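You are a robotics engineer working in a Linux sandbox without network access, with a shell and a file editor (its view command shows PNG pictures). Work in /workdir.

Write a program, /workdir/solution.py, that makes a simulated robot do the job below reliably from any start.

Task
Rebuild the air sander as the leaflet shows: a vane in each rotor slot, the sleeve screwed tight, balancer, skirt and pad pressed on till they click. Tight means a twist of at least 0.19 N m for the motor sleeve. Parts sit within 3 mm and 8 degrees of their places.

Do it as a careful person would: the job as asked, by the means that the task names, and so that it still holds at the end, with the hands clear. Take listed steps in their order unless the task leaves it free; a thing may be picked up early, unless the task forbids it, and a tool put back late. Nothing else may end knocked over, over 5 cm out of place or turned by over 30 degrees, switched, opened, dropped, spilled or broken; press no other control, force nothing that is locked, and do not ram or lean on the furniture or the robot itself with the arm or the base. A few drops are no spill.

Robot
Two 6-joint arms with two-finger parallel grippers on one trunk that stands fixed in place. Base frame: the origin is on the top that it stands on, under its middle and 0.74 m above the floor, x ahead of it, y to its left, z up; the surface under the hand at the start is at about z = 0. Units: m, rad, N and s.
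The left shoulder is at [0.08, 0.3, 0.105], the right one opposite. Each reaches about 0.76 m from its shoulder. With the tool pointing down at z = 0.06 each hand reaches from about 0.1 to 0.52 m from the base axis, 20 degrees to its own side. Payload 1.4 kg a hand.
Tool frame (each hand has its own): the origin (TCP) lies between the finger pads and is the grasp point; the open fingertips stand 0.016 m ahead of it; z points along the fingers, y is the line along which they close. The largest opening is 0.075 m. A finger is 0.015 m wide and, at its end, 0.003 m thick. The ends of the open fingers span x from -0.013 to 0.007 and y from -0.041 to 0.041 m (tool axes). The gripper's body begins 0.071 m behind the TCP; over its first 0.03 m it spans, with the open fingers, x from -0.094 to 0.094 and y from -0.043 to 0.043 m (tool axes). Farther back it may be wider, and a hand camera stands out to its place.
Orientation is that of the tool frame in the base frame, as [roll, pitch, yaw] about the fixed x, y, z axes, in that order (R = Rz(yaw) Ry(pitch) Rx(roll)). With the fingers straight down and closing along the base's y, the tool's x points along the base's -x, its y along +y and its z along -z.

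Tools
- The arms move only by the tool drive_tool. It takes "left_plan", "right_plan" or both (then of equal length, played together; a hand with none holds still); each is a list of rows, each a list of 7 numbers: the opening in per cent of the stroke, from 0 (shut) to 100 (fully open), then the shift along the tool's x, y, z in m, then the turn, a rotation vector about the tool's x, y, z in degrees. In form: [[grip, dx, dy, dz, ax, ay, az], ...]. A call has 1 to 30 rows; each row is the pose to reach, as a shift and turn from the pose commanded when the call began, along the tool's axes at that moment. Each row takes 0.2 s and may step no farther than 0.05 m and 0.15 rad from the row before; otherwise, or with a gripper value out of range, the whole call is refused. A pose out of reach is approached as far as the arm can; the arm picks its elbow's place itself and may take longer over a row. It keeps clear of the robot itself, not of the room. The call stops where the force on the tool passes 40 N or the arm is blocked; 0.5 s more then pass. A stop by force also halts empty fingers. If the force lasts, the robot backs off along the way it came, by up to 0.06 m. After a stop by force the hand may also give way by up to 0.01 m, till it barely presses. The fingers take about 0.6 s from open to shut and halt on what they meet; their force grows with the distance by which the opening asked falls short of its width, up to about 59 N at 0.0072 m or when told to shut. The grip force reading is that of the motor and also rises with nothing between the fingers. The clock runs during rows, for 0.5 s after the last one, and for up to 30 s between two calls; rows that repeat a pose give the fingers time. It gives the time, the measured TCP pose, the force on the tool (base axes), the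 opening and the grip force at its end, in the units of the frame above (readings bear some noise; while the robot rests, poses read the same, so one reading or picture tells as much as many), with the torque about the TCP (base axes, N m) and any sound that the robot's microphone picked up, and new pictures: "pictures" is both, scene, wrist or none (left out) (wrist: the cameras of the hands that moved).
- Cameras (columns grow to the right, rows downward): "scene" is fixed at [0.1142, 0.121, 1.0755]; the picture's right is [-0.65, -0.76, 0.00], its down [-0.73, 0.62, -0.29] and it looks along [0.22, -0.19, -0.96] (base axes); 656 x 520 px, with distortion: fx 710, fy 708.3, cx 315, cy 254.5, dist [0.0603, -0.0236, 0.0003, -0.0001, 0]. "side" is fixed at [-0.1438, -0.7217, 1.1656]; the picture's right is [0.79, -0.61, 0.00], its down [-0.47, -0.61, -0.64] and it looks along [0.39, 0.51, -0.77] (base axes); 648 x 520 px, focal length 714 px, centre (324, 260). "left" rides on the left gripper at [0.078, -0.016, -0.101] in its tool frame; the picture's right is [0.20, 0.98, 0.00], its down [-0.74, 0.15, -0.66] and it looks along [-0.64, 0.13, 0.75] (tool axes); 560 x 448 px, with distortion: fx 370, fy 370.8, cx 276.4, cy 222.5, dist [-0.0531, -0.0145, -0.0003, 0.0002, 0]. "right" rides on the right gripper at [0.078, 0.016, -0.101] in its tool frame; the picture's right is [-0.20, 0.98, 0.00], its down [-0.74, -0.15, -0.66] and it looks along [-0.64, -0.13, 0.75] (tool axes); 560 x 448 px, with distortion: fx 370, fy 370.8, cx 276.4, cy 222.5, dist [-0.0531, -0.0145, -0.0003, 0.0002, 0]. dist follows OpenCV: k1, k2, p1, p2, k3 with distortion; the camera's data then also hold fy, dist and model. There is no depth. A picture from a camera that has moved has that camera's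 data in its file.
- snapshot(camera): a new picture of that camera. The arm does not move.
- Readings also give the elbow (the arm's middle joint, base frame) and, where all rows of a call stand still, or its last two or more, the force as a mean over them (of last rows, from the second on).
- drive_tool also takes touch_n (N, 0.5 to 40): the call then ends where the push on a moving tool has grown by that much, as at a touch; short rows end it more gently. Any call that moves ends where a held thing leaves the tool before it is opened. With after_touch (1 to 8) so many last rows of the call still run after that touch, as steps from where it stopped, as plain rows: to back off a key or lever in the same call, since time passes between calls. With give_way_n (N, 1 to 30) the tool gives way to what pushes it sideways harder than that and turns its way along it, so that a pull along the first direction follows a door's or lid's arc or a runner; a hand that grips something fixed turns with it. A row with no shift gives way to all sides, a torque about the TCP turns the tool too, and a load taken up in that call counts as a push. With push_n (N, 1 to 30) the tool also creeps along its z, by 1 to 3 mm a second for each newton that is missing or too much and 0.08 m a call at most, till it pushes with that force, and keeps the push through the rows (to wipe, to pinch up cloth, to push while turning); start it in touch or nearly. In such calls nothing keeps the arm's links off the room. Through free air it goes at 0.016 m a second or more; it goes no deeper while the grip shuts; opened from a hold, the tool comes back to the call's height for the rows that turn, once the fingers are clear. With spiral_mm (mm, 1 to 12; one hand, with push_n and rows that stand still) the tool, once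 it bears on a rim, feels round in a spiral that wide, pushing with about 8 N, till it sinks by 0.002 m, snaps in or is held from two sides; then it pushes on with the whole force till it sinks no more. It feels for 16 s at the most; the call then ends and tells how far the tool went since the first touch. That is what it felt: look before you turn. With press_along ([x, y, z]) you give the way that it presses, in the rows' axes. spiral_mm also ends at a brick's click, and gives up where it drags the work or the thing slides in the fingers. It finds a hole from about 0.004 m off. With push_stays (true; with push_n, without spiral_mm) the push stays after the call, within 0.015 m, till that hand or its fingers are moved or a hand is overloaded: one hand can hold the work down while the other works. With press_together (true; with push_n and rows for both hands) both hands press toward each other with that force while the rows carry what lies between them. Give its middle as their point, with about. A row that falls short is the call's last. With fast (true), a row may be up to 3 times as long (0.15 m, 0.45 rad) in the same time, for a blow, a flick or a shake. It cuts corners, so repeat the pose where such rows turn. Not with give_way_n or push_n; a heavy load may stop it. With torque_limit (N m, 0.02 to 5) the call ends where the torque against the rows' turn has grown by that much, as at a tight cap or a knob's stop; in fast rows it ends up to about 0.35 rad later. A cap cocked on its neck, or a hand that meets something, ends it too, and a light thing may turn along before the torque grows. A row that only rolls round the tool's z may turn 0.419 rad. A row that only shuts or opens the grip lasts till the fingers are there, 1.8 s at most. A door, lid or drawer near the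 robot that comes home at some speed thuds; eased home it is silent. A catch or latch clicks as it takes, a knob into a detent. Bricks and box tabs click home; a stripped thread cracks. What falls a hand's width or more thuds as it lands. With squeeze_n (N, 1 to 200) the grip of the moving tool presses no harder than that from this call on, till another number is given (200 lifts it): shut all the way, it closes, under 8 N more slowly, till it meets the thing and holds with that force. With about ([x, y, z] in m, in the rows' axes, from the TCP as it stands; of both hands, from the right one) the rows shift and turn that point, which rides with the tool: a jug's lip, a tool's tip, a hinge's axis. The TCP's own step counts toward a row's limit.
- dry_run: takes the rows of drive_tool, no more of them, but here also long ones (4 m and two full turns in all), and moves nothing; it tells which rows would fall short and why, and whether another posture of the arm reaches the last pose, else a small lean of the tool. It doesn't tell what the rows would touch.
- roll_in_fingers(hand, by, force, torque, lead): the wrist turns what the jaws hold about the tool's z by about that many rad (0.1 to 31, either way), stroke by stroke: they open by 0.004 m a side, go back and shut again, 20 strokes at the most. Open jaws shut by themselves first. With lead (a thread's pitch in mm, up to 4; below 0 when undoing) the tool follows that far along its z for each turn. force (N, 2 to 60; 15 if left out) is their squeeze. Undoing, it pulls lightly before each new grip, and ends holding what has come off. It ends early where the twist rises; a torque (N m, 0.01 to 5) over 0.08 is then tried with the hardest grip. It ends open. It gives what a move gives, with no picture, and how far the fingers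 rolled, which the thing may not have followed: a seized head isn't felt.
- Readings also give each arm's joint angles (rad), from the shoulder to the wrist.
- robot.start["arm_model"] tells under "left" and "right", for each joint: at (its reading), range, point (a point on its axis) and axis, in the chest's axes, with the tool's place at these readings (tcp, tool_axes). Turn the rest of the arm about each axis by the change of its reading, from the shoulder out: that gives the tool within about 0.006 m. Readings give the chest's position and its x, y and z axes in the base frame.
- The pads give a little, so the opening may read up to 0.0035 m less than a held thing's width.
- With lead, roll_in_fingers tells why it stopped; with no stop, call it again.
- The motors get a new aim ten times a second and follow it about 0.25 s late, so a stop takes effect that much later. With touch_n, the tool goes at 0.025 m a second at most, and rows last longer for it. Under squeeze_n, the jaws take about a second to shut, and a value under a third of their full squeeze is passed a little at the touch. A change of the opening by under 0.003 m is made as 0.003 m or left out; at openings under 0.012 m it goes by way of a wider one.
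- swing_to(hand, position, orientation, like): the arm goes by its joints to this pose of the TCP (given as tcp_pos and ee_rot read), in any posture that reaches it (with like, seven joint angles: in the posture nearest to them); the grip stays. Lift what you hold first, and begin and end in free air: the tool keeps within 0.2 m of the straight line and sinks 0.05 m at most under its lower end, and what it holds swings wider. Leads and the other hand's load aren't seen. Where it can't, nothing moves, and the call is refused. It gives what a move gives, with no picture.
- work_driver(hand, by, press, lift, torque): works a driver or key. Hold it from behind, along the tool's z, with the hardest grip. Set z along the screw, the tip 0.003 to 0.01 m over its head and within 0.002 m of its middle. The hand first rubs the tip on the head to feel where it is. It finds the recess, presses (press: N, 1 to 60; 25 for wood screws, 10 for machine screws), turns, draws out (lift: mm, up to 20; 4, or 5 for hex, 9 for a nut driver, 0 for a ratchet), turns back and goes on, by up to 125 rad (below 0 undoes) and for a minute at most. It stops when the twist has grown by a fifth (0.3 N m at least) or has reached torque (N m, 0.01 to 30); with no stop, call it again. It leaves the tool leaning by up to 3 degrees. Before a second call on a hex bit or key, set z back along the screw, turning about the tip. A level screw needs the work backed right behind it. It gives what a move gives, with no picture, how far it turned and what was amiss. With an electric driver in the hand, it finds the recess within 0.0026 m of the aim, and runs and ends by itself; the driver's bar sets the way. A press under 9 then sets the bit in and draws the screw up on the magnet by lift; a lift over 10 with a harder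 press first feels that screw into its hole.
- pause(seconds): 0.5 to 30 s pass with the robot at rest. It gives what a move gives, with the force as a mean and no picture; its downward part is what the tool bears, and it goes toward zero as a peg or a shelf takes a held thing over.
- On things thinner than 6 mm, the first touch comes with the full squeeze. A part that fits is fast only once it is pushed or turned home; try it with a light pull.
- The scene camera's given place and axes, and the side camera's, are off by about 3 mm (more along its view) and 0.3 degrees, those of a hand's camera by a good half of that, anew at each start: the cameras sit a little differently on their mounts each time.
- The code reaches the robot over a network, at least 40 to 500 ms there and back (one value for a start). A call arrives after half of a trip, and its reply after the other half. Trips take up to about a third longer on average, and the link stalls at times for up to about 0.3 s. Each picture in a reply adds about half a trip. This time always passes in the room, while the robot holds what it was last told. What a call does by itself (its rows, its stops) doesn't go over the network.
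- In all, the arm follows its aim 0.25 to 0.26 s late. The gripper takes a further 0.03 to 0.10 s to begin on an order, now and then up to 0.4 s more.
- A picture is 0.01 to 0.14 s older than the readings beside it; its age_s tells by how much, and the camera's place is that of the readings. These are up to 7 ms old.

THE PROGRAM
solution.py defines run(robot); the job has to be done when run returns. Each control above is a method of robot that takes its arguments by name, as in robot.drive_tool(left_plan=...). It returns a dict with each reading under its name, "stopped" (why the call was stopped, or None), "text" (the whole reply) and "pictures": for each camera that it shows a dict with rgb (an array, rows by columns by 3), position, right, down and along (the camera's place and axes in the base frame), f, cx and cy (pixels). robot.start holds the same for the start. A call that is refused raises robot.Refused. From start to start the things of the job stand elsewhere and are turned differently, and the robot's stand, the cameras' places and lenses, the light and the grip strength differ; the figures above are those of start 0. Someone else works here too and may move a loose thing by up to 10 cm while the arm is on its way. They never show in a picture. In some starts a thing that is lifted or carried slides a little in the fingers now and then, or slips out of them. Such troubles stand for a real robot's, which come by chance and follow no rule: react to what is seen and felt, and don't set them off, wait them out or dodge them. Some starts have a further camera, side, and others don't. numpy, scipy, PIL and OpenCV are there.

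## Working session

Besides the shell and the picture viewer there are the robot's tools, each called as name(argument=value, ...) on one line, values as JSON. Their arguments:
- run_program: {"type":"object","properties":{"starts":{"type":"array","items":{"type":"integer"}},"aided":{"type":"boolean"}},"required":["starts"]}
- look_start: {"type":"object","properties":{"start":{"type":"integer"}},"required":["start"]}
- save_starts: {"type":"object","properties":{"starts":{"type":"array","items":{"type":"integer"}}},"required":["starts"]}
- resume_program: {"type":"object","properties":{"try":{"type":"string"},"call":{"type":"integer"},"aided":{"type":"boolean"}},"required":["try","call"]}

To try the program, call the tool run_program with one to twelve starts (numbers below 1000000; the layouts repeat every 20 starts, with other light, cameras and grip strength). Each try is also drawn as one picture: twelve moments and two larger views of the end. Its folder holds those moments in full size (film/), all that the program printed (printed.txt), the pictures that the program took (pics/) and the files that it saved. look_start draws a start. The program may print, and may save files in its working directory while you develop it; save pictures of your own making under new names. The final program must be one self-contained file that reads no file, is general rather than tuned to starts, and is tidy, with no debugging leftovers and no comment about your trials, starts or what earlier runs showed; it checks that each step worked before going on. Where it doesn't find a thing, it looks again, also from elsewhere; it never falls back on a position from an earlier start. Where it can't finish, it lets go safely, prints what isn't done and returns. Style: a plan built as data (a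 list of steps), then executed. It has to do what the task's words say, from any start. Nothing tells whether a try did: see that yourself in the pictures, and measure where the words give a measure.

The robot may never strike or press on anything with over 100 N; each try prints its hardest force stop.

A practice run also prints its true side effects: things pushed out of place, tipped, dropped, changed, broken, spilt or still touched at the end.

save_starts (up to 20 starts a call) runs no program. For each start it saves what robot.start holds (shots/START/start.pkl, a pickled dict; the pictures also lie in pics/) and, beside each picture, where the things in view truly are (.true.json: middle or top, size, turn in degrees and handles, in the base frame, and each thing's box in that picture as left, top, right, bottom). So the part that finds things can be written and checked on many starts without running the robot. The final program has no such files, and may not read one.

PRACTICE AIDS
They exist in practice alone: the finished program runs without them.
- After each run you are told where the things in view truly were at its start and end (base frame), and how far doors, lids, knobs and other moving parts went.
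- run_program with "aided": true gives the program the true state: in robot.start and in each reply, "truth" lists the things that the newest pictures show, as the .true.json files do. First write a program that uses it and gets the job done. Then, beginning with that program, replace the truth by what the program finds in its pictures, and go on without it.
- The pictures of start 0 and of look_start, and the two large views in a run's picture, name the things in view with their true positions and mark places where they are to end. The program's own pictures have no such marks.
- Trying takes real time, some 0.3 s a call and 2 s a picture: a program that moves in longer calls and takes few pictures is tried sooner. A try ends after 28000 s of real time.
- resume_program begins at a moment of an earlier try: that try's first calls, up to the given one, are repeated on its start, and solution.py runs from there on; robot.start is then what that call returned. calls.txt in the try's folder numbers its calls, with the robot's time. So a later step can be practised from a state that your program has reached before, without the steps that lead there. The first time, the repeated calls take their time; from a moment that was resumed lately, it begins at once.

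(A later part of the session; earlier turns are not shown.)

```bash
cd /workdir; cat src/i_build.py src/j_run.py
```

```text
# ---------------------------------------------------------------- building

# action: what is done. base: the part that guides this one. The rest in mm: the level at which the part is let go, how far
# over it the part enters its fit and clears all below it, and how closely it is lined up along its own x and y.
Step = namedtuple("Step", "action kind base level entry clear play")

# The level of the sleeve when it is screwed home, its thread's pitch, and the twist (N m) that it is given: well over
# the 0.19 asked for, since the joint's friction blurs the reading.
SLEEVE_HOME, THREAD_PITCH, TIGHT = 70.5 * MM, 1.5 * MM, 0.32

# How high a part waits over its fit, where a vane is let go over its seat, and the offsets tried if a part does not go in.
HOVER = 3.5 * MM
OVER_SLOT = shift(x=0.4 * MM, z=13 * MM)
PECKS = np.array([(0, 0), (0.5, 0), (0, 0.4), (0, -0.4), (-0.6, 0), (0.5, 0.7), (0.5, -0.7)]) * MM


def in_slot(rotor, slot):
    """The pose of a vane that sits in a slot."""
    return pose(rot([0, 0, yaw(rotor) + slot * SLOT_PITCH]), apply(rotor, [0, 0, 0.03])) @ shift(x=0.0112, z=-0.02)


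class Builder(Handler):
    """Carries out the steps of the plan."""

    def __init__(self, robot):
        super().__init__(robot)
        self.slots = {}

    def holder(self, part):
        return next((arm for arm in self.arms if arm.load is part), None)

    def both(self, arm):
        """Pictures from this hand and from the other."""
        return [self.look(arm), self.look(self.other(arm))]

    def seats(self, step):
        """The poses in which the step's part may be let go."""
        base = self.part(step.base).T if step.base else np.eye(4)
        if step.kind == "vane":
            return [in_slot(base, slot) @ OVER_SLOT @ turn(z=flip) for slot in self.empty_slots() for flip in (0, np.pi)]
        x, y, _ = apply(base, [PIN * (step.base == "balancer"), 0, (step.level + step.entry) * MM - base[2, 3]])
        return [shift(x, y, step.level * MM) @ turn(z=angle) for angle in ([-np.pi / 2] if step.kind == "balancer" else SPINS)]

    def watch_base(self, step, goal, views):
        """The goal, corrected by where the pictures show the guiding part."""
        if step.base:
            try:
                self.refresh(self.part(step.base), views, 0.3 * MM, [0.005, 0.005, 0.04 if step.kind == "vane" else 0.02])
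            except Lost:
                return goal
            self.turn_vanes_along()
        return min(self.seats(step), key=lambda seat: np.abs(seat - goal).sum())

    def align(self, arm, step, goal, offset, play):
        """Looks and nudges until the foot of the load is at an offset from the goal. Returns the goal as last seen."""
        spin = {"vane": 0.03, "balancer": 0.035}.get(step.kind, 0.3)
        spread = spread_of([*play, max(1.4 * MM, 2 * play[0])], [0.03, 0.03, spin], goal[:3, :3])
        for looks_left in range(7, -1, -1):
            views = self.both(arm)
            self.measure(arm, views)
            goal = self.watch_base(step, goal, views)
            aim = goal @ offset
            off = twist_to(aim, arm.pose() @ arm.hold, aim[:3, 3])
            dbg.say("align", np.r_[off[:3] @ goal[:3, :3], off[3:]] * 1e3)  #D
            lined_up = off @ np.linalg.solve(spread, off) < 2.0
            if lined_up or not looks_left or not arm.settle(aim @ inv(arm.hold), aim[:3, 3], spread * 0.6, 1):
                return goal

    def lower(self, arm, step, goal):
        """Lowers the load into its fit. Tells whether it went in."""
        self.sink(arm, goal)
        dbg.say("sunk", self.height(arm, goal) * 1e3, (arm.aim - arm.q) * 1e3)  #D
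        if step.entry > 12 and self.height(arm, goal) < (step.entry - 1) * MM:
            arm.follow(arm.line(shift(z=-self.height(arm, goal) - 3 * MM) @ arm.pose(), 0.004), free=False)
            self.sink(arm, goal)
            dbg.say("sunk more", self.height(arm, goal) * 1e3, (arm.aim - arm.q) * 1e3)  #D
        self.measure(arm, self.both(arm))
        dbg.say("seen", twist_to(arm.pose() @ arm.hold, goal, goal[:3, 3]) * 1e3)  #D
        if step.action == "press":
            return self.push_home(arm, step, goal)
        return self.height(arm, goal) < min(0.55 * step.entry, 4) * MM

    def push_home(self, arm, step, goal):
        """Presses on the load harder and harder until it clicks."""
        home = arm.posture(shift(z=-self.height(arm, goal)) @ arm.pose(), arm.q)[0]
        for force in range(4, 29, 4):
            if arm.load.clicked or (force > 12 and self.height(arm, goal) > (step.entry - 3) * MM):
                break
            lead = arm.push(goal[:3, 3], -UP * force)
            arm.send([home + lead + arm.lead(lead)] * 2, 0.6)
            dbg.say("press", force, self.height(arm, goal) * 1e3, dbg.last[arm.hand + "_ft_force"])  #D
        arm.send([home + arm.lag.mean(0)] * 2, 0.6)
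        return arm.load.clicked

    def insert(self, arm, step, goals):
        """Takes the load to its seat and lets it go there."""
        above, play = (step.clear + 10) * MM, np.array(step.play) * MM
        goal = self.best_goal(arm, goals, above)
        if goal is None:
            self.put_aside(arm)
            raise Failed(f"the {step.kind} had to be taken anew")
        outward = np.copysign(1, goal[:2, 0] @ goal[:2, 3])
        waiting = shift(outward * 8 * MM * (step.kind == "vane"), 0, above)
        postures = [arm.posture(goal @ offset @ inv(arm.hold))[0] for offset in (waiting, np.eye(4))]
        self.travel(arm, postures[0])
        self.aim_camera(self.other(arm), goal[:3, 3] + UP * above / 2, 0.2, 0.5, postures)
        dbg.mark(self, step.kind + " above")  #D
        goal = self.align(arm, step, goal, waiting, np.full(2, (1.2 if step.clear > step.entry + 5 else 4) * MM))
        for peck in PECKS:
            hover = shift(*peck * outward, step.entry * MM + HOVER)
            arm.slide(goal @ hover @ inv(arm.hold), 0.006)
            goal = self.align(arm, step, goal, hover, play)
            if self.lower(arm, step, goal):
                self.release(arm)
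                return goal
            dbg.say("BLOCKED", step.kind)  #D
        raise Failed(f"the {step.kind} would not go in")

    def sits(self, part, step):
        """Whether a part, as last seen, is where the step puts it."""
        off = np.abs(part.T[:3, 3] - self.seats(step)[0][:3, 3])
        dbg.say("sits?", part.kind, off * 1e3, tilt(part.T) / DEG, part.clicked)  #D
        if step.action == "press":
            return part.clicked and off.max() < 3 * MM
        return off[:2].max() < 2 * MM and off[2] < (2.5 if part.kind == "sleeve" else 1.3) * MM and tilt(part.T) < 3 * DEG

    def place(self, step):
        """Puts a part on the sander, pressing it home where the step says so, and checks how it sits."""
        part = self.part(step.kind)
        if not self.holder(part):
            if part.T is None:
                self.find_again(part)
            part.seated = self.sits(part, step)
            if part.seated:
                return
            part.clicked = False
            self.fetch(part, self.seats(step), (step.clear + 10) * MM)
        arm = self.holder(part)
        goal = self.insert(arm, step, self.seats(step))
        part.T = pose(rot([0, 0, yaw(part.T)]), goal[:3, 3])
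        self.refresh(part, self.both(arm), np.array([1, 1, 2]) * MM, [0.025, 0.025, 0.05])
        part.seated = self.sits(part, step)
        if not part.seated:
            raise Failed(f"the {part.kind} does not sit right")

    press = place

    # The vanes.

    def turn_vanes_along(self):
        """Notes that the fitted vanes have followed the rotor."""
        for slot, vane in self.slots.items():
            vane.T = in_slot(self.part("rotor").T, slot)

    def spin_rotor(self, angle):
        """Turns the rotor in its seat by the shaft."""
        rotor = self.part("rotor")
        rest = rotor.T
        move = self.plan(rotor, rest, [rest @ turn(z=angle)], 0)
        if not move or not self.approach(rotor, move):
            raise Failed("the rotor cannot be turned")
        arm = move.arm
        self.take(rotor, move)
        turns = np.linspace(0, angle, int(abs(angle) / 0.1) + 2)[1:]
        poses = np.array([moved(arm.pose(), np.r_[0, 0, 0, 0, 0, a], rest[:3, 3]) for a in turns])
        arm.follow(arm.posture(poses, arm.q)[0], free=False)
        self.release(arm)
        rotor.T = pose(rot([0, 0, yaw(rotor.T)]), rest[:3, 3])
        self.turn_vanes_along()
        self.refresh(rotor, [self.look(arm)], 0.4 * MM, [0.01, 0.01, 0.1])
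        self.turn_vanes_along()

    def in_rotor(self, vane, slots, views):
        """Tells whether the pictures show the vane in one of these slots, and notes it as seated if it is all the way down."""
        others, fits = self.obstacles(vane), []
        for slot, z in itertools.product(slots, (0, 0.006, 0.012)):
            seat = in_slot(self.part("rotor").T, slot)
            prior = spread_of(np.array([1, 0.3, 2.5]) * MM, [0.02, 0.05, 0.02], seat[:3, :3])
            fits.append((vane.find(views, shift(z=z) @ seat, prior, others, 2), slot, seat))
        fit, slot, seat = max(fits, key=lambda entry: entry[0].score)
        dbg.say("vane sits?", slot, [(round(f.score, 2), round((f.T[2, 3] - seat[2, 3]) * 1e3, 1)) for f, *_ in fits])  #D
        if fit.quality < 0.25:
            return False
        vane.T = fit.T
        if fit.T[2, 3] - seat[2, 3] < 2.5 * MM:
            vane.seated, self.slots[slot] = True, vane
        return True

    def empty_slots(self):
        return [slot for slot in range(SLOTS) if slot not in self.slots]

    def find_vane(self, vane):
        """Looks for a lost vane: in the rotor if it was last seen there, else on the table."""
        if vane.last is not None and np.hypot(*vane.last[:2, 3]) < 0.04:
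            views = [view for arm in self.arms for view in self.look_at(arm, UP * 0.11, 0.2, 0.85)]
            self.refresh(self.part("rotor"), views, 0.4 * MM, [0.01, 0.01, 0.1])
            self.turn_vanes_along()
            if not self.in_rotor(vane, self.empty_slots(), views):
                self.track_vane(vane, views)
        self.find_again(vane)

    def turn_end_up(self, vane, goals, above):
        """Names that end of a fallen vane its top with which it can go to one of the goals. Tells whether there is one."""
        for T in [vane.T] + [vane.upturned(vane.T)] * int(tilt(vane.T) > LYING):
            if self.plan(vane, T, goals, above):
                vane.T = T
                return True
        return False

    def stand_up(self, vane):
        """Stands a fallen vane on the block."""
        stands = [shift(*BLOCK.middle[:2] + [x, y], BLOCK.cloud[:, 2].max()) @ turn(z=angle)
                  for x, y in itertools.product((-0.014, 0.014), repeat=2) for angle in SPINS]
        stands = [T for T in stands if self.plan(vane, T, [T], 0.02)]
        if not self.holder(vane):
            self.turn_end_up(vane, stands, 0.02)
            self.fetch(vane, stands, 0.02)
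        arm = self.holder(vane)
        goal = self.best_goal(arm, stands, 0.02)
        if goal is None:
            raise Failed("a vane cannot be stood up")
        self.lay_down(arm, goal)

    def fetch_vane(self, vane, step):
        """Picks a vane up by its faces, first turning an empty slot toward the arm if none is at hand."""
        above = (step.clear + 10) * MM
        if self.holder(vane) or (tilt(vane.T) > TILTED and not self.turn_end_up(vane, self.seats(step), above)):
            self.stand_up(vane)
        arm = min(self.arms, key=lambda arm: np.linalg.norm(arm.foot - vane.middle()))
        for _ in range(3):
            turns = [wrap(np.pi + arm.heading(np.zeros(3)) - np.arctan2(seat[1, 3], seat[0, 3])) for seat in self.seats(step)]
            goals = [seat for seat, angle in zip(self.seats(step), turns) if abs(angle) < 1.25]
            angle = min(turns, key=abs)
            if abs(angle) < 0.3 or (goals and self.plan(vane, vane.T, goals, above)):
                break
            self.spin_rotor(np.clip(angle + np.sign(angle) * 0.6 * (len(self.slots) < SLOTS - 1), -2, 2))
        self.fetch(vane, goals or self.seats(step), above)

    def drop_in(self, step):
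        """Puts one more vane into the rotor."""
        loose = [part for part in self.parts if part.kind == "vane" and not part.seated]
        vane = min(loose, key=lambda part: -2 if self.holder(part) else -1 if part.T is None else np.linalg.norm(part.T[:2, 3]))
        if vane.T is None:
            self.find_vane(vane)
        if vane.seated:
            return
        if not self.holder(vane) or self.holder(vane).grip.width > 3:
            self.fetch_vane(vane, step)
        arm = self.holder(vane)
        goal = self.insert(arm, step, self.seats(step))
        views = self.both(arm)
        self.watch_base(step, goal, views)
        slot = min(self.empty_slots(), key=lambda slot: np.linalg.norm((in_slot(self.part("rotor").T, slot) - goal)[:2, 3]))
        if not self.in_rotor(vane, [slot], views):
            raise Lost(vane, "in its slot")
        if not vane.seated:
            raise Failed("a vane stands proud of its slot")

    # The sleeve.

    def screw(self, step):
        """Turns the sleeve down stroke by stroke, with a grip so light that it slips once the sleeve is well tight."""
        sleeve = self.part(step.kind)

        def ring(arm, first, last):
            angles = np.linspace(first, last, int(abs(last - first) / 0.12) + 2) + arm.heading(np.zeros(3))
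            return np.array([shift(z=sleeve.T[2, 3] - 4 * MM) @ grasp(GRIPS[sleeve.kind], angle, 12 * DEG) for angle in angles])

        choices = [(strain(arm, ring(arm, -sweep, sweep)).max() - 9 * sweep, arm, sweep)
                   for arm in self.arms for sweep in (1.6, 1.3, 1.0, 0.7)]
        cost, arm, sweep = min(choices, key=lambda choice: choice[0])
        if not np.isfinite(cost):
            raise Failed("the sleeve cannot be reached")
        self.park(self.other(arm))
        self.set_jaws(arm, STROKE)
        self.travel(arm, arm.posture(ring(arm, 0, 0)[0] @ shift(z=-BACK_OFF))[0])
        self.look(arm)
        arm.slide(ring(arm, 0, 0)[0])
        angle, squeeze = 0.0, 8
        for _ in range(int(45 / sweep / 2) + 4):
            arm.follow(arm.posture(ring(arm, angle, sweep))[0])
            idle = abs(arm.aim - arm.q)[5]
            self.refresh(sleeve, [self.look(arm)], np.array([0.3, 0.3, 1]) * MM, [0.01, 0.01, 0.05])
            low = sleeve.T[2, 3] < SLEEVE_HOME + 1.5 * MM
            arm.set_opening(0.0, squeeze)
            arm.send([arm.aim], 0.6)
            start, twist = arm.pose(), 0.0
            for turns in np.split(np.linspace(0, -2 * sweep, 29)[1:], 2):
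                poses = np.array([shift(z=a * THREAD_PITCH / (2 * np.pi)) @ turn(z=a) @ start for a in turns])
                arm.follow(arm.posture(poses)[0], free=False)
                angle, twist = sweep + turns[-1], (abs(arm.aim - arm.q)[5] - idle) * STIFFNESS[5]
                dbg.say("stroke", squeeze, sleeve.T[2, 3] * 1e3, tilt(sleeve.T) / DEG, "idle", idle * 1e3, "twist", twist, dbg.last[arm.hand + "_torque"], arm.gap * 1e3, dbg.last[arm.hand + "_grip_force"])  #D
                if twist > TIGHT:
                    break
            arm.set_opening(STROKE, 200)
            if twist > TIGHT and low:
                arm.follow(arm.posture(ring(arm, angle, 0))[0])
                arm.slide(arm.pose() @ shift(z=-BACK_OFF))
                self.refresh(sleeve, [self.look(arm)], np.array([0.3, 0.3, 1]) * MM, [0.01, 0.01, 0.05])
                return
            if low and twist > 0.1:
                squeeze = min(squeeze + 8, 32)
        raise Failed("the sleeve did not come tight")

    # When something has gone wrong.

    def recover(self, failure, afresh):
        """Brings both hands into free air and forgets what can no longer be trusted. Afresh, they put down what they hold."""
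        for arm in self.arms:
            part = arm.load
            if part and part.seated:
                self.release(arm)
            elif part and not (self.grips(arm) and self.still_held(arm)):
                part.T, arm.load, arm.weight = arm.pose() @ arm.hold, None, 0.0
                part.lose()
            elif part and part.clicked:
                self.release(arm)
            if not arm.load:
                arm.set_opening(max(arm.opening, min(arm.gap + 0.01, STROKE)), 200)
            if self.room_for(arm, arm.q, self.obstacles(), 0.015) < 0.015:
                self.back_away(arm)
        if isinstance(failure, Lost) and not failure.part.seated and not self.holder(failure.part):
            failure.part.lose()
        for part in self.parts if afresh else ():
            part.shunned += [] if part.tried is None else [part.tried]
            part.tried = None
            if self.holder(part):
                self.put_aside(self.holder(part))

    def still_held(self, arm):
        """Whether a vane, too thin to tell by the jaws' gap, is still to be seen between them."""
        try:
            if arm.load.kind == "vane":
                self.measure(arm, [self.look(arm)], loose=True)
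        except Lost:
            return False
        return True

    def attempt(self, work, *arguments, tries=6):
        """Does a piece of work, with fresh tries after failures. Returns the last failure, or None."""
        failure = None
        for count in range(tries):
            try:
                if failure:
                    self.recover(failure, afresh=count % 2 == 0)
                work(*arguments)
                return None
            except Exception as new_failure:
                failure = new_failure
                dbg.say("FAILED" if isinstance(failure, Failed) else "CRASH " + __import__("traceback").format_exc(), failure); dbg.mark(self, "failed")  #D
        return failure

    def set_up(self):
        for arm in self.arms:
            self.find_mount(arm, self.robot.start["pictures"][arm.hand])
        self.find_station()
        self.find_parts()

    def clear_hands(self):
        """Lays down what the hands still hold and parks them."""
        for arm in self.arms:
            if arm.load:
                self.put_aside(arm)
        for arm in self.arms:
            self.park(arm)


# ---------------------------------------------------------------- the job

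PLAN = [Step("place", "rear plate", None, 74, 6.1, 6.1, (0.45, 0.45)),
        Step("place", "rotor", "rear plate", 81, 10, 10, (0.45, 0.45)),
        Step("place", "cylinder", "rear plate", 88.7, 2.3, 48.3, (0.35, 0.35)),
        *[Step("drop_in", "vane", "rotor", 104, 7, 8, (0.55, 0.28))] * SLOTS,
        Step("place", "front plate", "rotor", 111, 26, 26, (0.4, 0.4)),
        Step("place", "sleeve", None, 76, 4, 61, (0.45, 0.45)),
        Step("screw", "sleeve", None, 76, 4, 61, None),
        Step("press", "balancer", "rotor", 127, 10, 10, (0.4, 0.4)),
        Step("press", "skirt", "sleeve", 119.3, 6.5, 30, (0.4, 0.4)),
        Step("press", "pad", "balancer", 139, 8, 8, (0.4, 0.4))]


def run(robot):
    builder, left = Builder(robot), list(PLAN)
    failure = builder.attempt(builder.set_up, tries=3)
    while left and not failure:
        failure = builder.attempt(getattr(builder, left[0].action), left[0])
        if not failure:
            left.pop(0)
    if failure:
        print(f"Stopped because {failure}. Not done:", ", ".join(f"{step.action} {step.kind}" for step in left))
    if builder.attempt(builder.clear_hands, tries=3):
        print("The hands could not be cleared.")
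    elif not failure:
        print("The sander is rebuilt.")
```

```bash
cd /workdir; cat src/f_cell.py src/g_find.py
```

```text
# ---------------------------------------------------------------- the cell: looking and getting about

class Lost(Failed):
    """A part is not where it was thought to be."""

    def __init__(self, part, where):
        super().__init__(f"the {part.kind} is not {where}")
        self.part = part


class Part:
    """A part of the sander and what is known of it."""

    def __init__(self, kind):
        self.kind, self.solids = kind, SHAPES[kind]
        self.cloud = np.concatenate([s.cloud for s in self.solids])
        self.height, self.radius = self.cloud[:, 2].max(), np.hypot(*self.cloud[:, :2].T).max()
        self.period = {"rotor": SLOT_PITCH, "vane": np.pi, "balancer": 2 * np.pi}.get(kind, 1e-6)
        self.T, self.last, self.seated, self.clicked = None, None, False, False
        self.tried, self.shunned, self.losses = None, [], 0

    def like(self, T, other):
        """Of the poses in which the part looks as it does at T, the one nearest to the other."""
        angle = yaw(inv(T) @ other)
        return T @ turn(z=angle - wrap(angle, self.period))

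    def upturned(self, T):
        return T @ shift(z=self.height) @ turn(x=np.pi)

    def lose(self):
        if self.T is not None:
            self.T, self.last, self.losses = None, self.T, self.losses + 1

    def middle(self, T=None):
        return apply(self.T if T is None else T, [0, 0, self.height / 2])

    def find(self, views, T, prior, others, tries=3):
        """The part's best fit in the pictures, near a pose."""
        if self.kind == "vane":
            views = [view.red for view in views if view.inside(view.project(self.middle(T)), -30)]
        fit = locate(views, self.solids, T, prior, self.middle(T), others, tries)
        dbg.quiet or dbg.fitted(self, views, fit, T, others)  #D
        return fit


class Cell:
    """The robot, the station and the parts. Poses are in the station's frame: on the table under the sander's axis."""

    def __init__(self, robot):
        self.robot = robot
        self.arms = [Arm(self, hand) for hand in HANDS]
        self.parts = [Part(kind) for kind in SHAPES for _ in range(SLOTS if kind == "vane" else 1)]
        # Until the leaflet has been seen, the arms keep out of all the room in which it may stand.
        self.room = [(TABLE, np.eye(4)), (LEAFLET, shift(0.175, -0.11)), (LEAFLET, shift(0.175, 0.11))]
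        for arm in self.arms:
            arm.read(robot.start)

    def call(self, name, **arguments):
        """Calls one of the robot's controls and takes in what it reads and hears."""
        try:
            reply = getattr(self.robot, name)(**arguments)
        except self.robot.Refused as refusal:
            raise Failed(f"{name} was refused: {refusal}") from None
        dbg.called(self, name, arguments, reply)  #D
        for arm in self.arms if name != "snapshot" else ():
            arm.read(reply)
            if arm.load and any(sound in str(reply.get("heard")) for sound in ("snap", "click")):
                arm.load.clicked = True
        return reply

    def other(self, arm):
        return self.arms[arm is self.arms[0]]

    def part(self, kind):
        return next(part for part in self.parts if part.kind == kind)

    def things(self, *leave_out):
        """The parts that rest somewhere, as bodies."""
        held = [arm.load for arm in self.arms]
        return [(p.solids, p.T) for p in self.parts if p.T is not None and p not in held and p not in leave_out]

    def carried(self, *leave_out):
        return [(arm.load.solids, arm.pose() @ arm.hold) for arm in self.arms if arm.load and arm.load not in leave_out]

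    def obstacles(self, *leave_out):
        return [(STATION, np.eye(4))] + self.room + self.things(*leave_out)

    # Looking.

    def find_mount(self, arm, picture):
        """Corrects the camera's place on the hand from the fingers in its picture."""
        view = View(picture)
        view.T, view.screens = MOUNT[arm.hand], [(PALM, np.eye(4))]
        fit = locate([view], fingers(round(arm.gap / MM, 1)), np.eye(4), spread_of(1.7 * MM, 0.003), view.eye)
        arm.mount = inv(fit.T) @ MOUNT[arm.hand]

    def landmarks(self, view):
        """The solids that tell a camera's pose, and what may hide them. Where the station is out of view, fitted parts serve."""
        in_view = len(view.outline(STATION, np.eye(4), self.things() + self.carried())[0]) >= 40
        fitted = [] if in_view else [part for part in self.parts if part.seated and part.period < 0.1]
        return STATION + [solid.placed(part.T) for part in fitted for solid in part.solids], self.things(*fitted) + self.carried()

    def look(self, arm):
        """A picture from the hand, with the camera's pose taken from the station in it."""
        view = View(self.call("snapshot", camera=arm.hand)["pictures"][arm.hand])
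        own, hands = fingers(round(arm.gap / MM * 2) / 2, 0.7) + PALM, self.other(arm).bodies(grown=2.0)
        for _ in range(3):
            view.T, prior, _ = arm.camera()
            view.screens = [(own, view.T @ inv(arm.mount))] + hands
            solids, others = self.landmarks(view)
            fit = locate([view], solids, np.eye(4), prior, view.eye, others, tries=2)
            rough = np.trace(prior[3:, 3:]) > 0.02 ** 2
            if fit.quality < 0.42 or fit.count < (150 if rough else 20):
                arm.local = np.eye(4)
                break
            arm.learn(inv(fit.T) @ view.T, fit.cov + (prior * 0.02 if rough else 0))
            if not rough:
                break
        view.T, view.screens = arm.pose() @ arm.mount, [(own, arm.pose())] + hands
        dbg.looked(self, arm, view, fit, prior)  #D
        return view

    def aim_camera(self, arm, point, distance, elevation, beside=()):
        """Takes the hand to where its camera sees a point and leaves the other arm room for the postures beside."""
        if arm.opening < STROKE:
            self.set_jaws(arm, STROKE)
        choices = list(itertools.product((0, 0.3, -0.3, 0.6, -0.6, 0.9, -0.9), (0, 0.15, -0.15, -0.3, -0.45),
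                                         (0, 0.025, 0.05, 0.08, 0.12), (0.12, 0.3, -0.05)))
        choices.sort(key=lambda c: abs(c[0]) * 0.7 + abs(c[1]) * 2 + c[2] * 12 + abs(c[3] - 0.12))
        poses = []
        for swerve, steeper, farther, below in choices:
            heading, angle = arm.heading(point) + swerve, elevation + steeper
            R = tool_axes(heading, 0.86 - angle + below)
            eye = point + (distance + farther) * (UP * np.sin(angle) - toward(heading) * np.cos(angle))
            poses.append(pose(R, eye - R @ (arm.mount[:3, 3] * [1, 0, 1])))
        free = (q for q, margin in zip(*arm.posture(np.array(poses)))
                if margin > 0.04 and self.room_for(arm, q, self.obstacles(), 0.016) >= 0.016
                and all(self.apart(arm, q, b) > 0.01 for b in beside))
        for from_afar, postures in enumerate(itertools.tee(itertools.islice(free, 8))):
            if from_afar:
                self.go(arm, self.way(arm, self.parking(arm)))
            for q in postures:
                if self.way(arm, q, alone=not beside):
                    return self.travel(arm, q)
        raise Failed(f"the {arm.hand} camera cannot get a view")

    # Getting about.

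    def room_for(self, arm, q, bodies, enough, gap=None):
        """How far the hand and its load stay from the bodies at a posture."""
        (solids, T), = arm.bodies(q, gap)
        room = clearance(solids, T, bodies, enough)
        return clearance(arm.load.solids, T @ arm.hold, bodies, room) if arm.load else room

    def apart(self, arm, q, other_q=None):
        """How much room is left between the arms beyond what the robot keeps by itself."""
        other = self.other(arm)
        limbs, hands = [arm.limbs(q), other.limbs(other_q)], arm.bodies(q) + other.bodies(other_q)
        limb_to_limb = np.linalg.norm(limbs[0][:, None] - limbs[1], axis=2).min()
        limb_to_hand = min(solid.distance(apply(inv(T), points)).min()
                           for (_, T), points in zip(hands, limbs[::-1]) for solid in PALM + WRIST)
        return min(limb_to_limb - 0.13, limb_to_hand - 0.07, clearance(*hands[0], hands[1:], 0.05) - 0.022)

    def raised(self, arm, q, level, radius=0.0):
        """The posture lifted by shoulder and elbow until the tool is at least at a level, and so far from the arm's base."""
        q, place = q.copy(), arm.pose(q)[:3, 3]
        outward = max(radius - np.linalg.norm((place - arm.foot)[:2]), 0)
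        rise = max(level - place[2], 0) * UP + outward * toward(arm.heading(place))
        for _ in range(4):
            q[1:3] += np.linalg.lstsq(arm.jacobian(arm.pose(q)[:3, 3], q)[:3, 1:3], rise / 4, rcond=None)[0]
        return np.clip(q, *(arm.chain.range + [0.02, -0.02]).T) if rise.any() else q

    def between(self, arm, a, b, step):
        size = max(np.linalg.norm(arm.pose(a)[:3, 3] - arm.pose(b)[:3, 3]), np.abs(b - a).max() * 0.28)
        return list(np.linspace(a, b, int(size / step) + 2)[1:]) if size > 0 else []

    def way(self, arm, goal, alone=False):
        """The corners of a way to a posture that keeps clear of everything, or None."""
        bodies, ends = self.obstacles(), [arm.q, goal]
        rooms = [self.room_for(arm, q, bodies, 0.015) - 0.001 for q in ends]
        places = [arm.pose(q)[:3, 3] for q in ends]
        closest = min(0, self.apart(arm, arm.q) - 0.002)

        def free(q, lenience):
            place, share = arm.pose(q)[:3, 3], 1 if lenience < 0.01 else 0.7
            wanted = min(0.014, *[min(room, room * share) + 0.12 * max(np.linalg.norm(place - p) + min(room, 0) * 3 - lenience, 0)
                                  for room, p in zip(rooms, places)])
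            return (self.room_for(arm, q, bodies, max(wanted, 0)) >= wanted and arm.limbs(q)[:, 2].min() > 0.09
                    and (alone or self.apart(arm, q) >= closest) and (arm.unfolded(q, 0.012) or not arm.unfolded(arm.q, 0.01)))

        levels = [0.0, 0.07, 0.1, 0.13, 0.16, 0.19, 0.22, 0.26]
        if np.linalg.norm((places[0] - places[1])[:2]) > 0.08:
            levels = levels[3 if arm.load else 2:]
        for lenience, radius, level in itertools.product((0.005, 0.02, 0.06, 0.15), (0.0, 0.24, 0.29), levels):
            corners = [arm.q] + [self.raised(arm, q, level, radius) for q in ends] + [goal]
            if all(free(q, lenience) for a, b in zip(corners, corners[1:]) for q in self.between(arm, a, b, 0.011)):
                return corners
        return None

    def travel(self, arm, goal):
        """Takes the arm to a posture. The other arm makes way if it has to."""
        corners = self.way(arm, goal)
        if corners is None and self.way(arm, goal, alone=True) is not None:
            other = self.other(arm)
            for bearing in (0.15, 0.8):
                if corners is None:
                    self.go(other, self.way(other, self.parking(other, bearing)))
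                    corners = self.way(arm, goal)
        self.go(arm, corners)

    def go(self, arm, corners):
        if corners is None:
            raise Failed(f"there is no free way for the {arm.hand} arm")
        legs = [self.between(arm, a, b, 0.035) for a, b in zip(corners, corners[1:])]
        path = [q for leg in legs for q in leg + leg[-1:]]
        if path:
            arm.follow(path, wait=1)

    def way_out(self, arm):
        """How far the load has to rise to come off the sander."""
        T = arm.pose() @ arm.hold if arm.load else shift(z=1)
        return 0.147 - T[2, 3] if np.hypot(*T[:2, 3]) < 0.03 else 0.0

    def back_away(self, arm):
        """Lifts the hand straight up, or as nearly so as the arm can."""
        try:
            path = arm.line(shift(z=max(0.04, self.way_out(arm))) @ arm.pose())
        except Failed:
            path = [self.raised(arm, arm.q, arm.pose()[2, 3] + 0.01 * k) for k in range(1, 5)]
        arm.follow(path, free=False)

    def set_jaws(self, arm, opening):
        """Sets the empty jaws. Where they could meet something on their way, the hand rises first."""
        gaps = np.linspace(arm.gap, opening, 9) if abs(opening - arm.gap) > 3 * MM else []
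        if any(self.room_for(arm, arm.q, self.obstacles(), 0.008, gap) < 0.008 for gap in gaps):
            self.back_away(arm)
        arm.set_opening(opening, 200)
        if arm.gap > opening + 5 * MM:
            arm.set_opening(STROKE)
            self.back_away(arm)
            raise Failed(f"the {arm.hand} jaws caught on something")

    def park(self, arm):
        self.travel(arm, self.parking(arm))

    def parking(self, arm, bearing=0.15):
        bearing *= arm.side
        return arm.posture(pose(tool_axes(bearing, 0.45), arm.foot * [1, 1, 0] + toward(bearing) * 0.28 + UP * 0.2))[0]


# ---------------------------------------------------------------- finding things

# Tool poses from which a hand's camera sees its half of the table: the bearing, radius and height from the arm's base,
# the lean and the swerve.
SURVEY = [(-0.6, 0.28, 0.18, 0.09, 0.0), (-0.6, 0.28, 0.22, 0.26, 0.5),
          (-1.2, 0.22, 0.18, 0.09, 0.5), (-1.2, 0.22, 0.14, 0.26, 1.0),
          (-0.3, 0.17, 0.14, 0.09, 1.5), (0.0, 0.22, 0.18, 0.26, 1.0), (0.0, 0.28, 0.22, 0.44, 0.0)]

# The least and the most of a part's picture that is blue, golden and dark.
COLOURS = {"rear plate": ((0, 0.3, 0), (0.1, 1, 0.6)), "rotor": ((0, 0, 0), (0.15, 0.25, 0.9)),
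           "cylinder": ((0, 0, 0), (0.1, 0.25, 0.7)), "front plate": ((0.35, 0, 0), (1, 0.1, 0.7)),
           "sleeve": ((0, 0, 0.3), (0.2, 0.2, 1)), "balancer": ((0, 0, 0), (0.1, 0.2, 0.5)),
           "skirt": ((0, 0, 0), (0.1, 0.25, 0.4)), "pad": ((0, 0.22, 0), (0.1, 1, 0.85))}

# The turns about the vertical in which a standing part is looked for. For a part that can fall over, the ways in which it
# comes to rest: how far it is tipped and toward which of its sides.
TURNS = {"rotor": np.arange(3) * SLOT_PITCH / 3, "balancer": np.arange(8) * np.pi / 4}
FALLS = {"rotor": np.radians([(90, -90)]), "balancer": np.radians([(150, 180), (103, 63), (103, -63), (90, 180)])}
END_FOR_END = shift(z=0.04) @ turn(x=np.pi)
ANY_WAY_ROUND = Rotation.create_group("I").as_matrix() @ rot([0.4, 0.3, 0.2])

# From which tilt a part counts as tilted and as lying, and the least share of its edges that shows in a dim picture.
TILTED, LYING, FAINT = 0.15, 1.0, 0.22


def spots(view, bodies, feet):
    """The clusters of edge pixels on the table that neither the station nor the bodies explain."""
    rows, columns = view.rgb.shape[:2]
    grid = np.dstack(np.meshgrid(np.arange(1.5, columns, 4), np.arange(1.5, rows, 4)))
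    places = view.on_level(grid.reshape(-1, 2), BOARD_TOP + MM)
    free = (np.abs(places[:, :2] - [-0.02, 0]) < [0.3, 0.58]).all(1) & (np.linalg.norm(places - view.eye, axis=1) < 0.55)
    free &= np.abs(places[:, None, :2] - np.array(feet)[:, :2]).max(2).min(1) > 0.075
    free[free] = ~hidden(places[free], view.eye, [(SANDER, np.eye(4))] + bodies + view.screens)
< truncated lines 284-322 >
...oud[:, 2].max() for slab in SLABS[1:] if slab.distance(here[None] * [1, 1, 0] + UP * 0.016)[0] < 6 * MM]
    turns = [rot([0, 0, angle]) for angle in TURNS.get(part.kind, [0])]
    ways = [at(R, level, 0.01) for level in levels for R in turns]
    if leaning and -0.012 < out < part.radius + 0.012:
        ways += [at(rot(np.cross(UP, outward) * angle) @ R, 0.0, 0.1) for angle in (0.28, 0.52) for R in turns]
    falls = FALLS.get(part.kind, []) if part.losses or part.kind == "rotor" else []
    fallen = [rot([0, 0, angle]) @ rot(np.cross(UP, toward(side)) * tip) for tip, side in falls for angle in SPINS[::2]]
    return ways + [at(R, level, 0.15) for level in levels for R in fallen]


def colour_match(part, view, T, others):
    """How well the colours in a part's outline suit the part, from 0 to 1."""
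    uv = np.argwhere(view.silhouette(apply(T, part.cloud)))[:, ::-1]
    if len(uv) < 50:
        return 0.0
    uv = uv[::len(uv) // 150 + 1]
    uv = uv[~hidden(view.on_level(uv, part.middle(T)[2]), view.eye, others + view.screens)]
    if len(uv) < 15:
        return 0.0
    pixels = view.smooth[uv[:, 1], uv[:, 0]]
    (red, green, blue), dark = np.log(pixels + 4).T, pixels[:, 1] < 70
    shares = np.mean([blue - red > 0.3, (2 * green - red - blue > 0.16) & (red - blue > 0.2) & ~dark, dark], 1)
    least, most = COLOURS[part.kind]
    return max(1 - 4 * np.maximum(np.maximum(least - shares, shares - most), 0).sum(), 0)


class Finder(Cell):
    """Finds the station and the parts."""

    def find_station(self):
        """Places the arms in the station's frame, by a fixed camera."""
        cameras = [name for name in ("scene", "side") if name in self.robot.start["pictures"]]
        for bearing, camera in itertools.product((0.15, 0.7, -0.3), cameras):
            for arm in self.arms:
                arm.swing(self.parking(arm, bearing))
            views = [View(reply["pictures"][camera]) for reply in (self.robot.start, self.call("snapshot", camera=camera))]
            prior = spread_of([0.035, 0.035, 0.003], [0.004, 0.004, 0.03])
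            fits = [locate(views, STATION, shift(x, y), prior, np.array([x, y, 0]), tries=2)
                    for x in (0.27, 0.34, 0.41) for y in np.arange(-0.2, 0.21, 0.08)]
            fit = max(fits, key=lambda fit: fit.score)
            dbg.say("station", fit.quality, fit.T[:3, 3] * 1e3, yaw(fit.T))  #D
            if fit.quality > 0.38:
                for arm in self.arms:
                    arm.base = inv(pose(rot([0, 0, yaw(fit.T)]), fit.T[:3, 3] * [1, 1, 0]))
                return
        raise Failed("the sander is not to be seen")

    def look_at(self, arm, point, distance, elevation):
        """A list with a picture of a point, or an empty one where the arm cannot get a view."""
        try:
            self.aim_camera(arm, point, distance, elevation)
        except Failed:
            return []
        return [self.look(arm)]

    def survey(self, arm, variant):
        """Pictures of the arm's half of the table."""
        views = self.look_at(arm, UP * 0.04, 0.27, 0.75)
        for bearing, radius, height, lean, swerve in SURVEY:
            bearing = (bearing + (0, 0.2, -0.2)[variant % 3]) * arm.side
            place = arm.foot * [1, 1, 0] + toward(bearing) * radius + UP * height
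            q, margin = arm.posture(pose(tool_axes(bearing + swerve * arm.side, lean), place))
            corners = self.way(arm, q) if margin > -0.1 else None
            if corners:
                self.go(arm, corners)
                views.append(self.look(arm))
        self.park(arm)
        return views

    def find_leaflet(self, views):
        """Finds the leaflet's stand behind the board, which the arms have to keep clear of."""
        views = sorted(views, key=lambda view: len(view.outline(SHEET, shift(0.185), [(STATION, np.eye(4))])[0]))[-4:]
        prior = spread_of([0.004, 0.02, 0.001], [0.001, 0.001, 0.02])
        fits = [locate(views, SHEET, shift(0.185, y), prior, np.array([0.185, y, 0]), [(STATION, np.eye(4))], 2)
                for y in np.arange(-0.1, 0.11, 0.04)]
        fit = max(fits, key=lambda fit: fit.score)
        dbg.say("leaflet", fit.quality, fit.T[:3, 3] * 1e3)  #D
        if fit.quality > 0.55 and fit.count > 100:
            self.room[1:] = [(LEAFLET, fit.T)]

    def possible(self, part, T):
        """Whether a part can rest at a pose: not sunk into the board, nor in another thing's place."""
        points = apply(T, part.cloud)
        sunk = (points[:, 2] < BOARD_TOP - 3.5 * MM) & (BOARD.distance(points * [1, 1, 0] + UP * BOARD_TOP / 2) < -5.9 * MM)
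        return (not sunk.any() and clearance(part.solids, T, [([PLATE] + SANDER, np.eye(4))] + self.room[1:], 0) > -6 * MM
                and all(np.linalg.norm(part.middle(T) - p.middle()) > 0.7 * (part.radius + p.radius)
                        for p in self.parts if p.T is not None and p is not part))

    def missing(self):
        return [part for part in self.parts if part.T is None]

    def identify(self, views, least):
        """Looks for the missing parts among all that is unexplained in the pictures. A match has to score at least so much."""
        known, found = self.things() + self.carried(), []
        others = [(STATION, np.eye(4))] + known
        parts = [part for part in self.missing() if part.kind != "vane"]
        feet = [arm.foot for arm in self.arms]
        for view in views if parts else ():
            for (uv, centre), part in itertools.product(spots(view, known + self.room[1:], feet), parts):
                for T, prior in rests(part, view.sight_line(centre)):
                    fit = locate([view], part.solids, T, prior, part.middle(T), others, tries=1)
                    explained = cv2.dilate(view.silhouette(apply(fit.T, part.cloud)), np.ones((7, 7)))[uv[:, 1], uv[:, 0]].mean()
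                    score = fit.score * fit.variety * explained * min(fit.count / 80, 1)
                    if score > 0.22:
                        found.append((score * colour_match(part, view, fit.T, others), part, fit.T))
        confirmed = []
        for score, part, T in sorted(found, key=lambda entry: -entry[0]):
            if score > 0.22 and sum(part is entry[1] for entry in confirmed) < 12:
                fit = Fit(views, part.solids, T, spread_of([3 * MM, 3 * MM, MM], 0.04), part.middle(T), others)
                confirmed.append((np.sqrt(score * max(fit.score, 0)), part, fit.T))
                dbg.conf.append((score, fit.score, part, fit.T))  #D
        for score, part, T in sorted(confirmed, key=lambda entry: -entry[0]):
            if part.T is None and score > least and self.possible(part, T):
                part.T = T
                dbg.say("found", part.kind, score, T[:3, 3] * 1e3, "tilt", tilt(T) / DEG)  #D

    def identify_vanes(self, views):
        """Looks for the missing vanes in the rack."""
        for T in RACK_PLACES:
            vane = next((part for part in self.missing() if part.kind == "vane"), None)
            if vane and self.possible(vane, T):
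                fit = vane.find(views, T, spread_of(MM, 0.02), self.obstacles(), 1)
                if fit.quality > 0.25 and fit.count > 15:
                    vane.T = T

    def track_vane(self, vane, views):
        """Looks for a missing vane, any way round, behind each red patch on the table or on top of the rotor."""
        others, places = [(STATION, np.eye(4))] + self.things() + self.carried(), []
        known = [(p.solids, p.T) for p in self.parts if p.kind == "vane" and p.T is not None] + self.room[1:]
        for view in views:
            for pixel in red_patches(view, known):
                low, high = [view.on_level([pixel], z)[0] for z in (0.021, 0.118)]
                if np.hypot(*low[:2]) > 0.035 and abs(low[0]) < 0.25:
                    places.append((np.linalg.norm(low - view.eye), view, low))
                if np.hypot(*high[:2]) < 0.022:
                    places.append((np.linalg.norm(high - view.eye), view, high))
        best, tried = 0.4, []
        for distance, view, place in sorted(places, key=lambda entry: entry[0]):
            if distance < 0.5 and all(np.linalg.norm(place - other) > 0.015 for other in tried):
                tried.append(place)
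                showing = [other for other in views if other.inside(other.project(place), 10)]
                near = sorted(showing, key=lambda other: np.linalg.norm(other.eye - place))[:4]
                prior = spread_of(2 * MM, 0.22)
                prior[:3, :3] += np.outer(*[unit(place - view.eye) * 8 * MM] * 2)
                dbg.quiet = True  #D
                fits = [vane.find(near, pose(R, place) @ shift(z=-vane.height / 2), prior, others, 1) for R in ANY_WAY_ROUND]
                fits = [vane.find(near, T, spread_of(1.5 * MM, [0.015, 0.015, 0.1]), others)
                        for fit in sorted(fits, key=lambda fit: -fit.quality)[:8]
                        for T in (fit.T, levelled(fit.T, vane.middle(fit.T)))]
                dbg.quiet = False  #D
                for fit in fits:
                    score = fit.quality * fit.count / (fit.count + 12) + 0.04 * (np.abs(fit.T[2, :3]).max() > 0.998)
                    dbg.conf.append((score, fit.score, vane, fit.T))  #D
                    if score > best and self.possible(vane, fit.T):
                        best, vane.T = score, fit.T if fit.T[2, 2] > 0 else vane.upturned(fit.T)
        dbg.say("tracked", len(tried), best, vane.T is not None and (vane.middle() * 1e3, np.arccos(np.abs(vane.T[2, :3])) / DEG))  #D

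    def sweep(self, part, views, least):
        """Tries a missing part all over the table, in all pictures at once."""
        others = [(STATION, np.eye(4))] + self.things() + self.carried()
        steps = np.array([(x, y, 0, 0, 0, 0) for x in np.arange(-5.5, 6) for y in np.arange(-5.5, 6)]) * 3 * MM
        ways = [way for x in np.arange(-0.19, 0.2, 0.036) for y in np.arange(-0.54, 0.55, 0.036)
                for way in rests(part, (np.array([x, y, 0]), UP), False)]
        middles = np.array([part.middle(T) for T, _ in ways])
        votes, counts = np.zeros((len(ways), len(steps))), np.full((len(ways), 1), 50)
        for view in views:
            for i in np.flatnonzero(view.inside(view.project(middles), 15) & (np.linalg.norm(middles - view.eye, axis=1) < 0.5)):
                probes = view.probes(part.solids, ways[i][0], middles[i], others)
                votes[i] += view.votes(probes, steps, 1.5)
                counts[i] += len(probes[0])
        guesses = ((shift(*steps[votes[i].argmax(), :3]) @ ways[i][0], ways[i][1]) for i in np.argsort(-(votes / counts).max(1)))
        best = least + 0.04
        for T, prior in itertools.islice((guess for guess in guesses if self.possible(part, guess[0])), 16):
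            middle = part.middle(T)
            near = [view for view in views if view.inside(view.project(middle)) and np.linalg.norm(middle - view.eye) < 0.55]
            fit = locate(near, part.solids, T, prior * 0.4, middle, others, 2)
            colours = max([colour_match(part, view, fit.T, others) for view in near], default=0)
            score = fit.quality * fit.count / (fit.count + 60) * colours
            dbg.conf.append((score, fit.score, part, fit.T))  #D
            if score > best and self.possible(part, fit.T):
                best, part.T = score, fit.T
        dbg.say("swept", part.kind, best, part.T is not None and part.T[:3, 3] * 1e3)  #D

    def find_parts(self, variant=0, least=0.33):
        """Looks the whole table over for the missing parts."""
        views = [view for arm in self.arms if not arm.load for view in self.survey(arm, variant)]
        if len(self.room) > 2:
            self.find_leaflet(views)
        self.identify_vanes(views)
        for _ in range(2):
            self.identify(views, least)
        for part in self.missing():
            if part.kind == "vane":
                self.track_vane(part, views)
            else:
                self.sweep(part, views, least)

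    def sight(self, part, view):
        """Finds a resting part anew in a close picture, in whatever way it rests now."""
        old = part.last if part.T is None else part.T
        others, slim = self.obstacles(part) + self.carried(), part.kind == "vane"
        ways = [(old, spread_of((1.2 if slim else 4) * MM, [0.03, 0.03, 0.08]))]
        roaming = not slim and np.hypot(*old[:2, 3]) > 0.03
        if roaming:
            ends = [old] + [old @ END_FOR_END] * int(part.kind == "rotor" and tilt(old) > LYING)
            ways += [(T @ turn(z=angle), spread_of(4 * MM, [0.05, 0.05, 0.2], T[:3, :3]))
                     for T in ends for angle in TURNS.get(part.kind, [])]
            pixels = [centre for _, centre in spots(view, self.things(part) + self.room[1:], [arm.foot for arm in self.arms])]
            ways += [way for pixel in pixels + [view.project(part.middle(old))] for way in rests(part, view.sight_line(pixel))]
        dbg.quiet = True  #D
        fits = [part.find([view], T, prior, others, 2) for T, prior in ways]
        dbg.quiet = False  #D
        scores = [fit.score * min(fit.count / (15 if slim else 60), 1) for fit in fits]
        if roaming:
            scores = [score * fit.variety * colour_match(part, view, fit.T, others) * (1 if self.possible(part, fit.T) else 0.6)
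                      for score, fit in zip(scores, fits)]
        fit = fits[np.argmax(scores)]
        dbg.fitted(part, [view], fit, old, others); dbg.say("sight", part.kind, max(scores), np.argmax(scores), len(ways))  #D
        if max(scores) < (0.32 if roaming else 0.26):
            raise Lost(part, "where it was")
        part.T = part.like(fit.T, old)

    def look_closely(self, arm, part, place):
        """Looks for a missing part round a place."""
        views = self.look_at(arm, place, 0.27, 0.8)
        if part.kind == "vane":
            views += self.look_at(arm, place, 0.19, 0.55) + self.look_at(arm, place, 0.19, 1.1)
            self.identify_vanes(views)
            if part.T is None:
                self.track_vane(part, views)
        elif views:
            with contextlib.suppress(Lost):
                self.sight(part, views[0])

    def find_again(self, part):
        """Looks for a part round its last place, then all over the table; there first, if it keeps getting lost."""
        if part.T is None and part.losses % 3 == 0:
            self.find_parts(1)
        if part.last is not None:
            place = part.middle(part.last)
            for arm in sorted(self.arms, key=lambda arm: np.linalg.norm(arm.foot - place)):
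                if part.T is None and not arm.load and np.linalg.norm(arm.foot - place) < 0.6:
                    self.look_closely(arm, part, place)
        for variant, least in ((2, 0.33), (0, 0.29), (1, 0.25)):
            if part.T is None:
                self.find_parts(variant, least)
        if part.T is None:
            raise Failed(f"the {part.kind} is not to be found")
```

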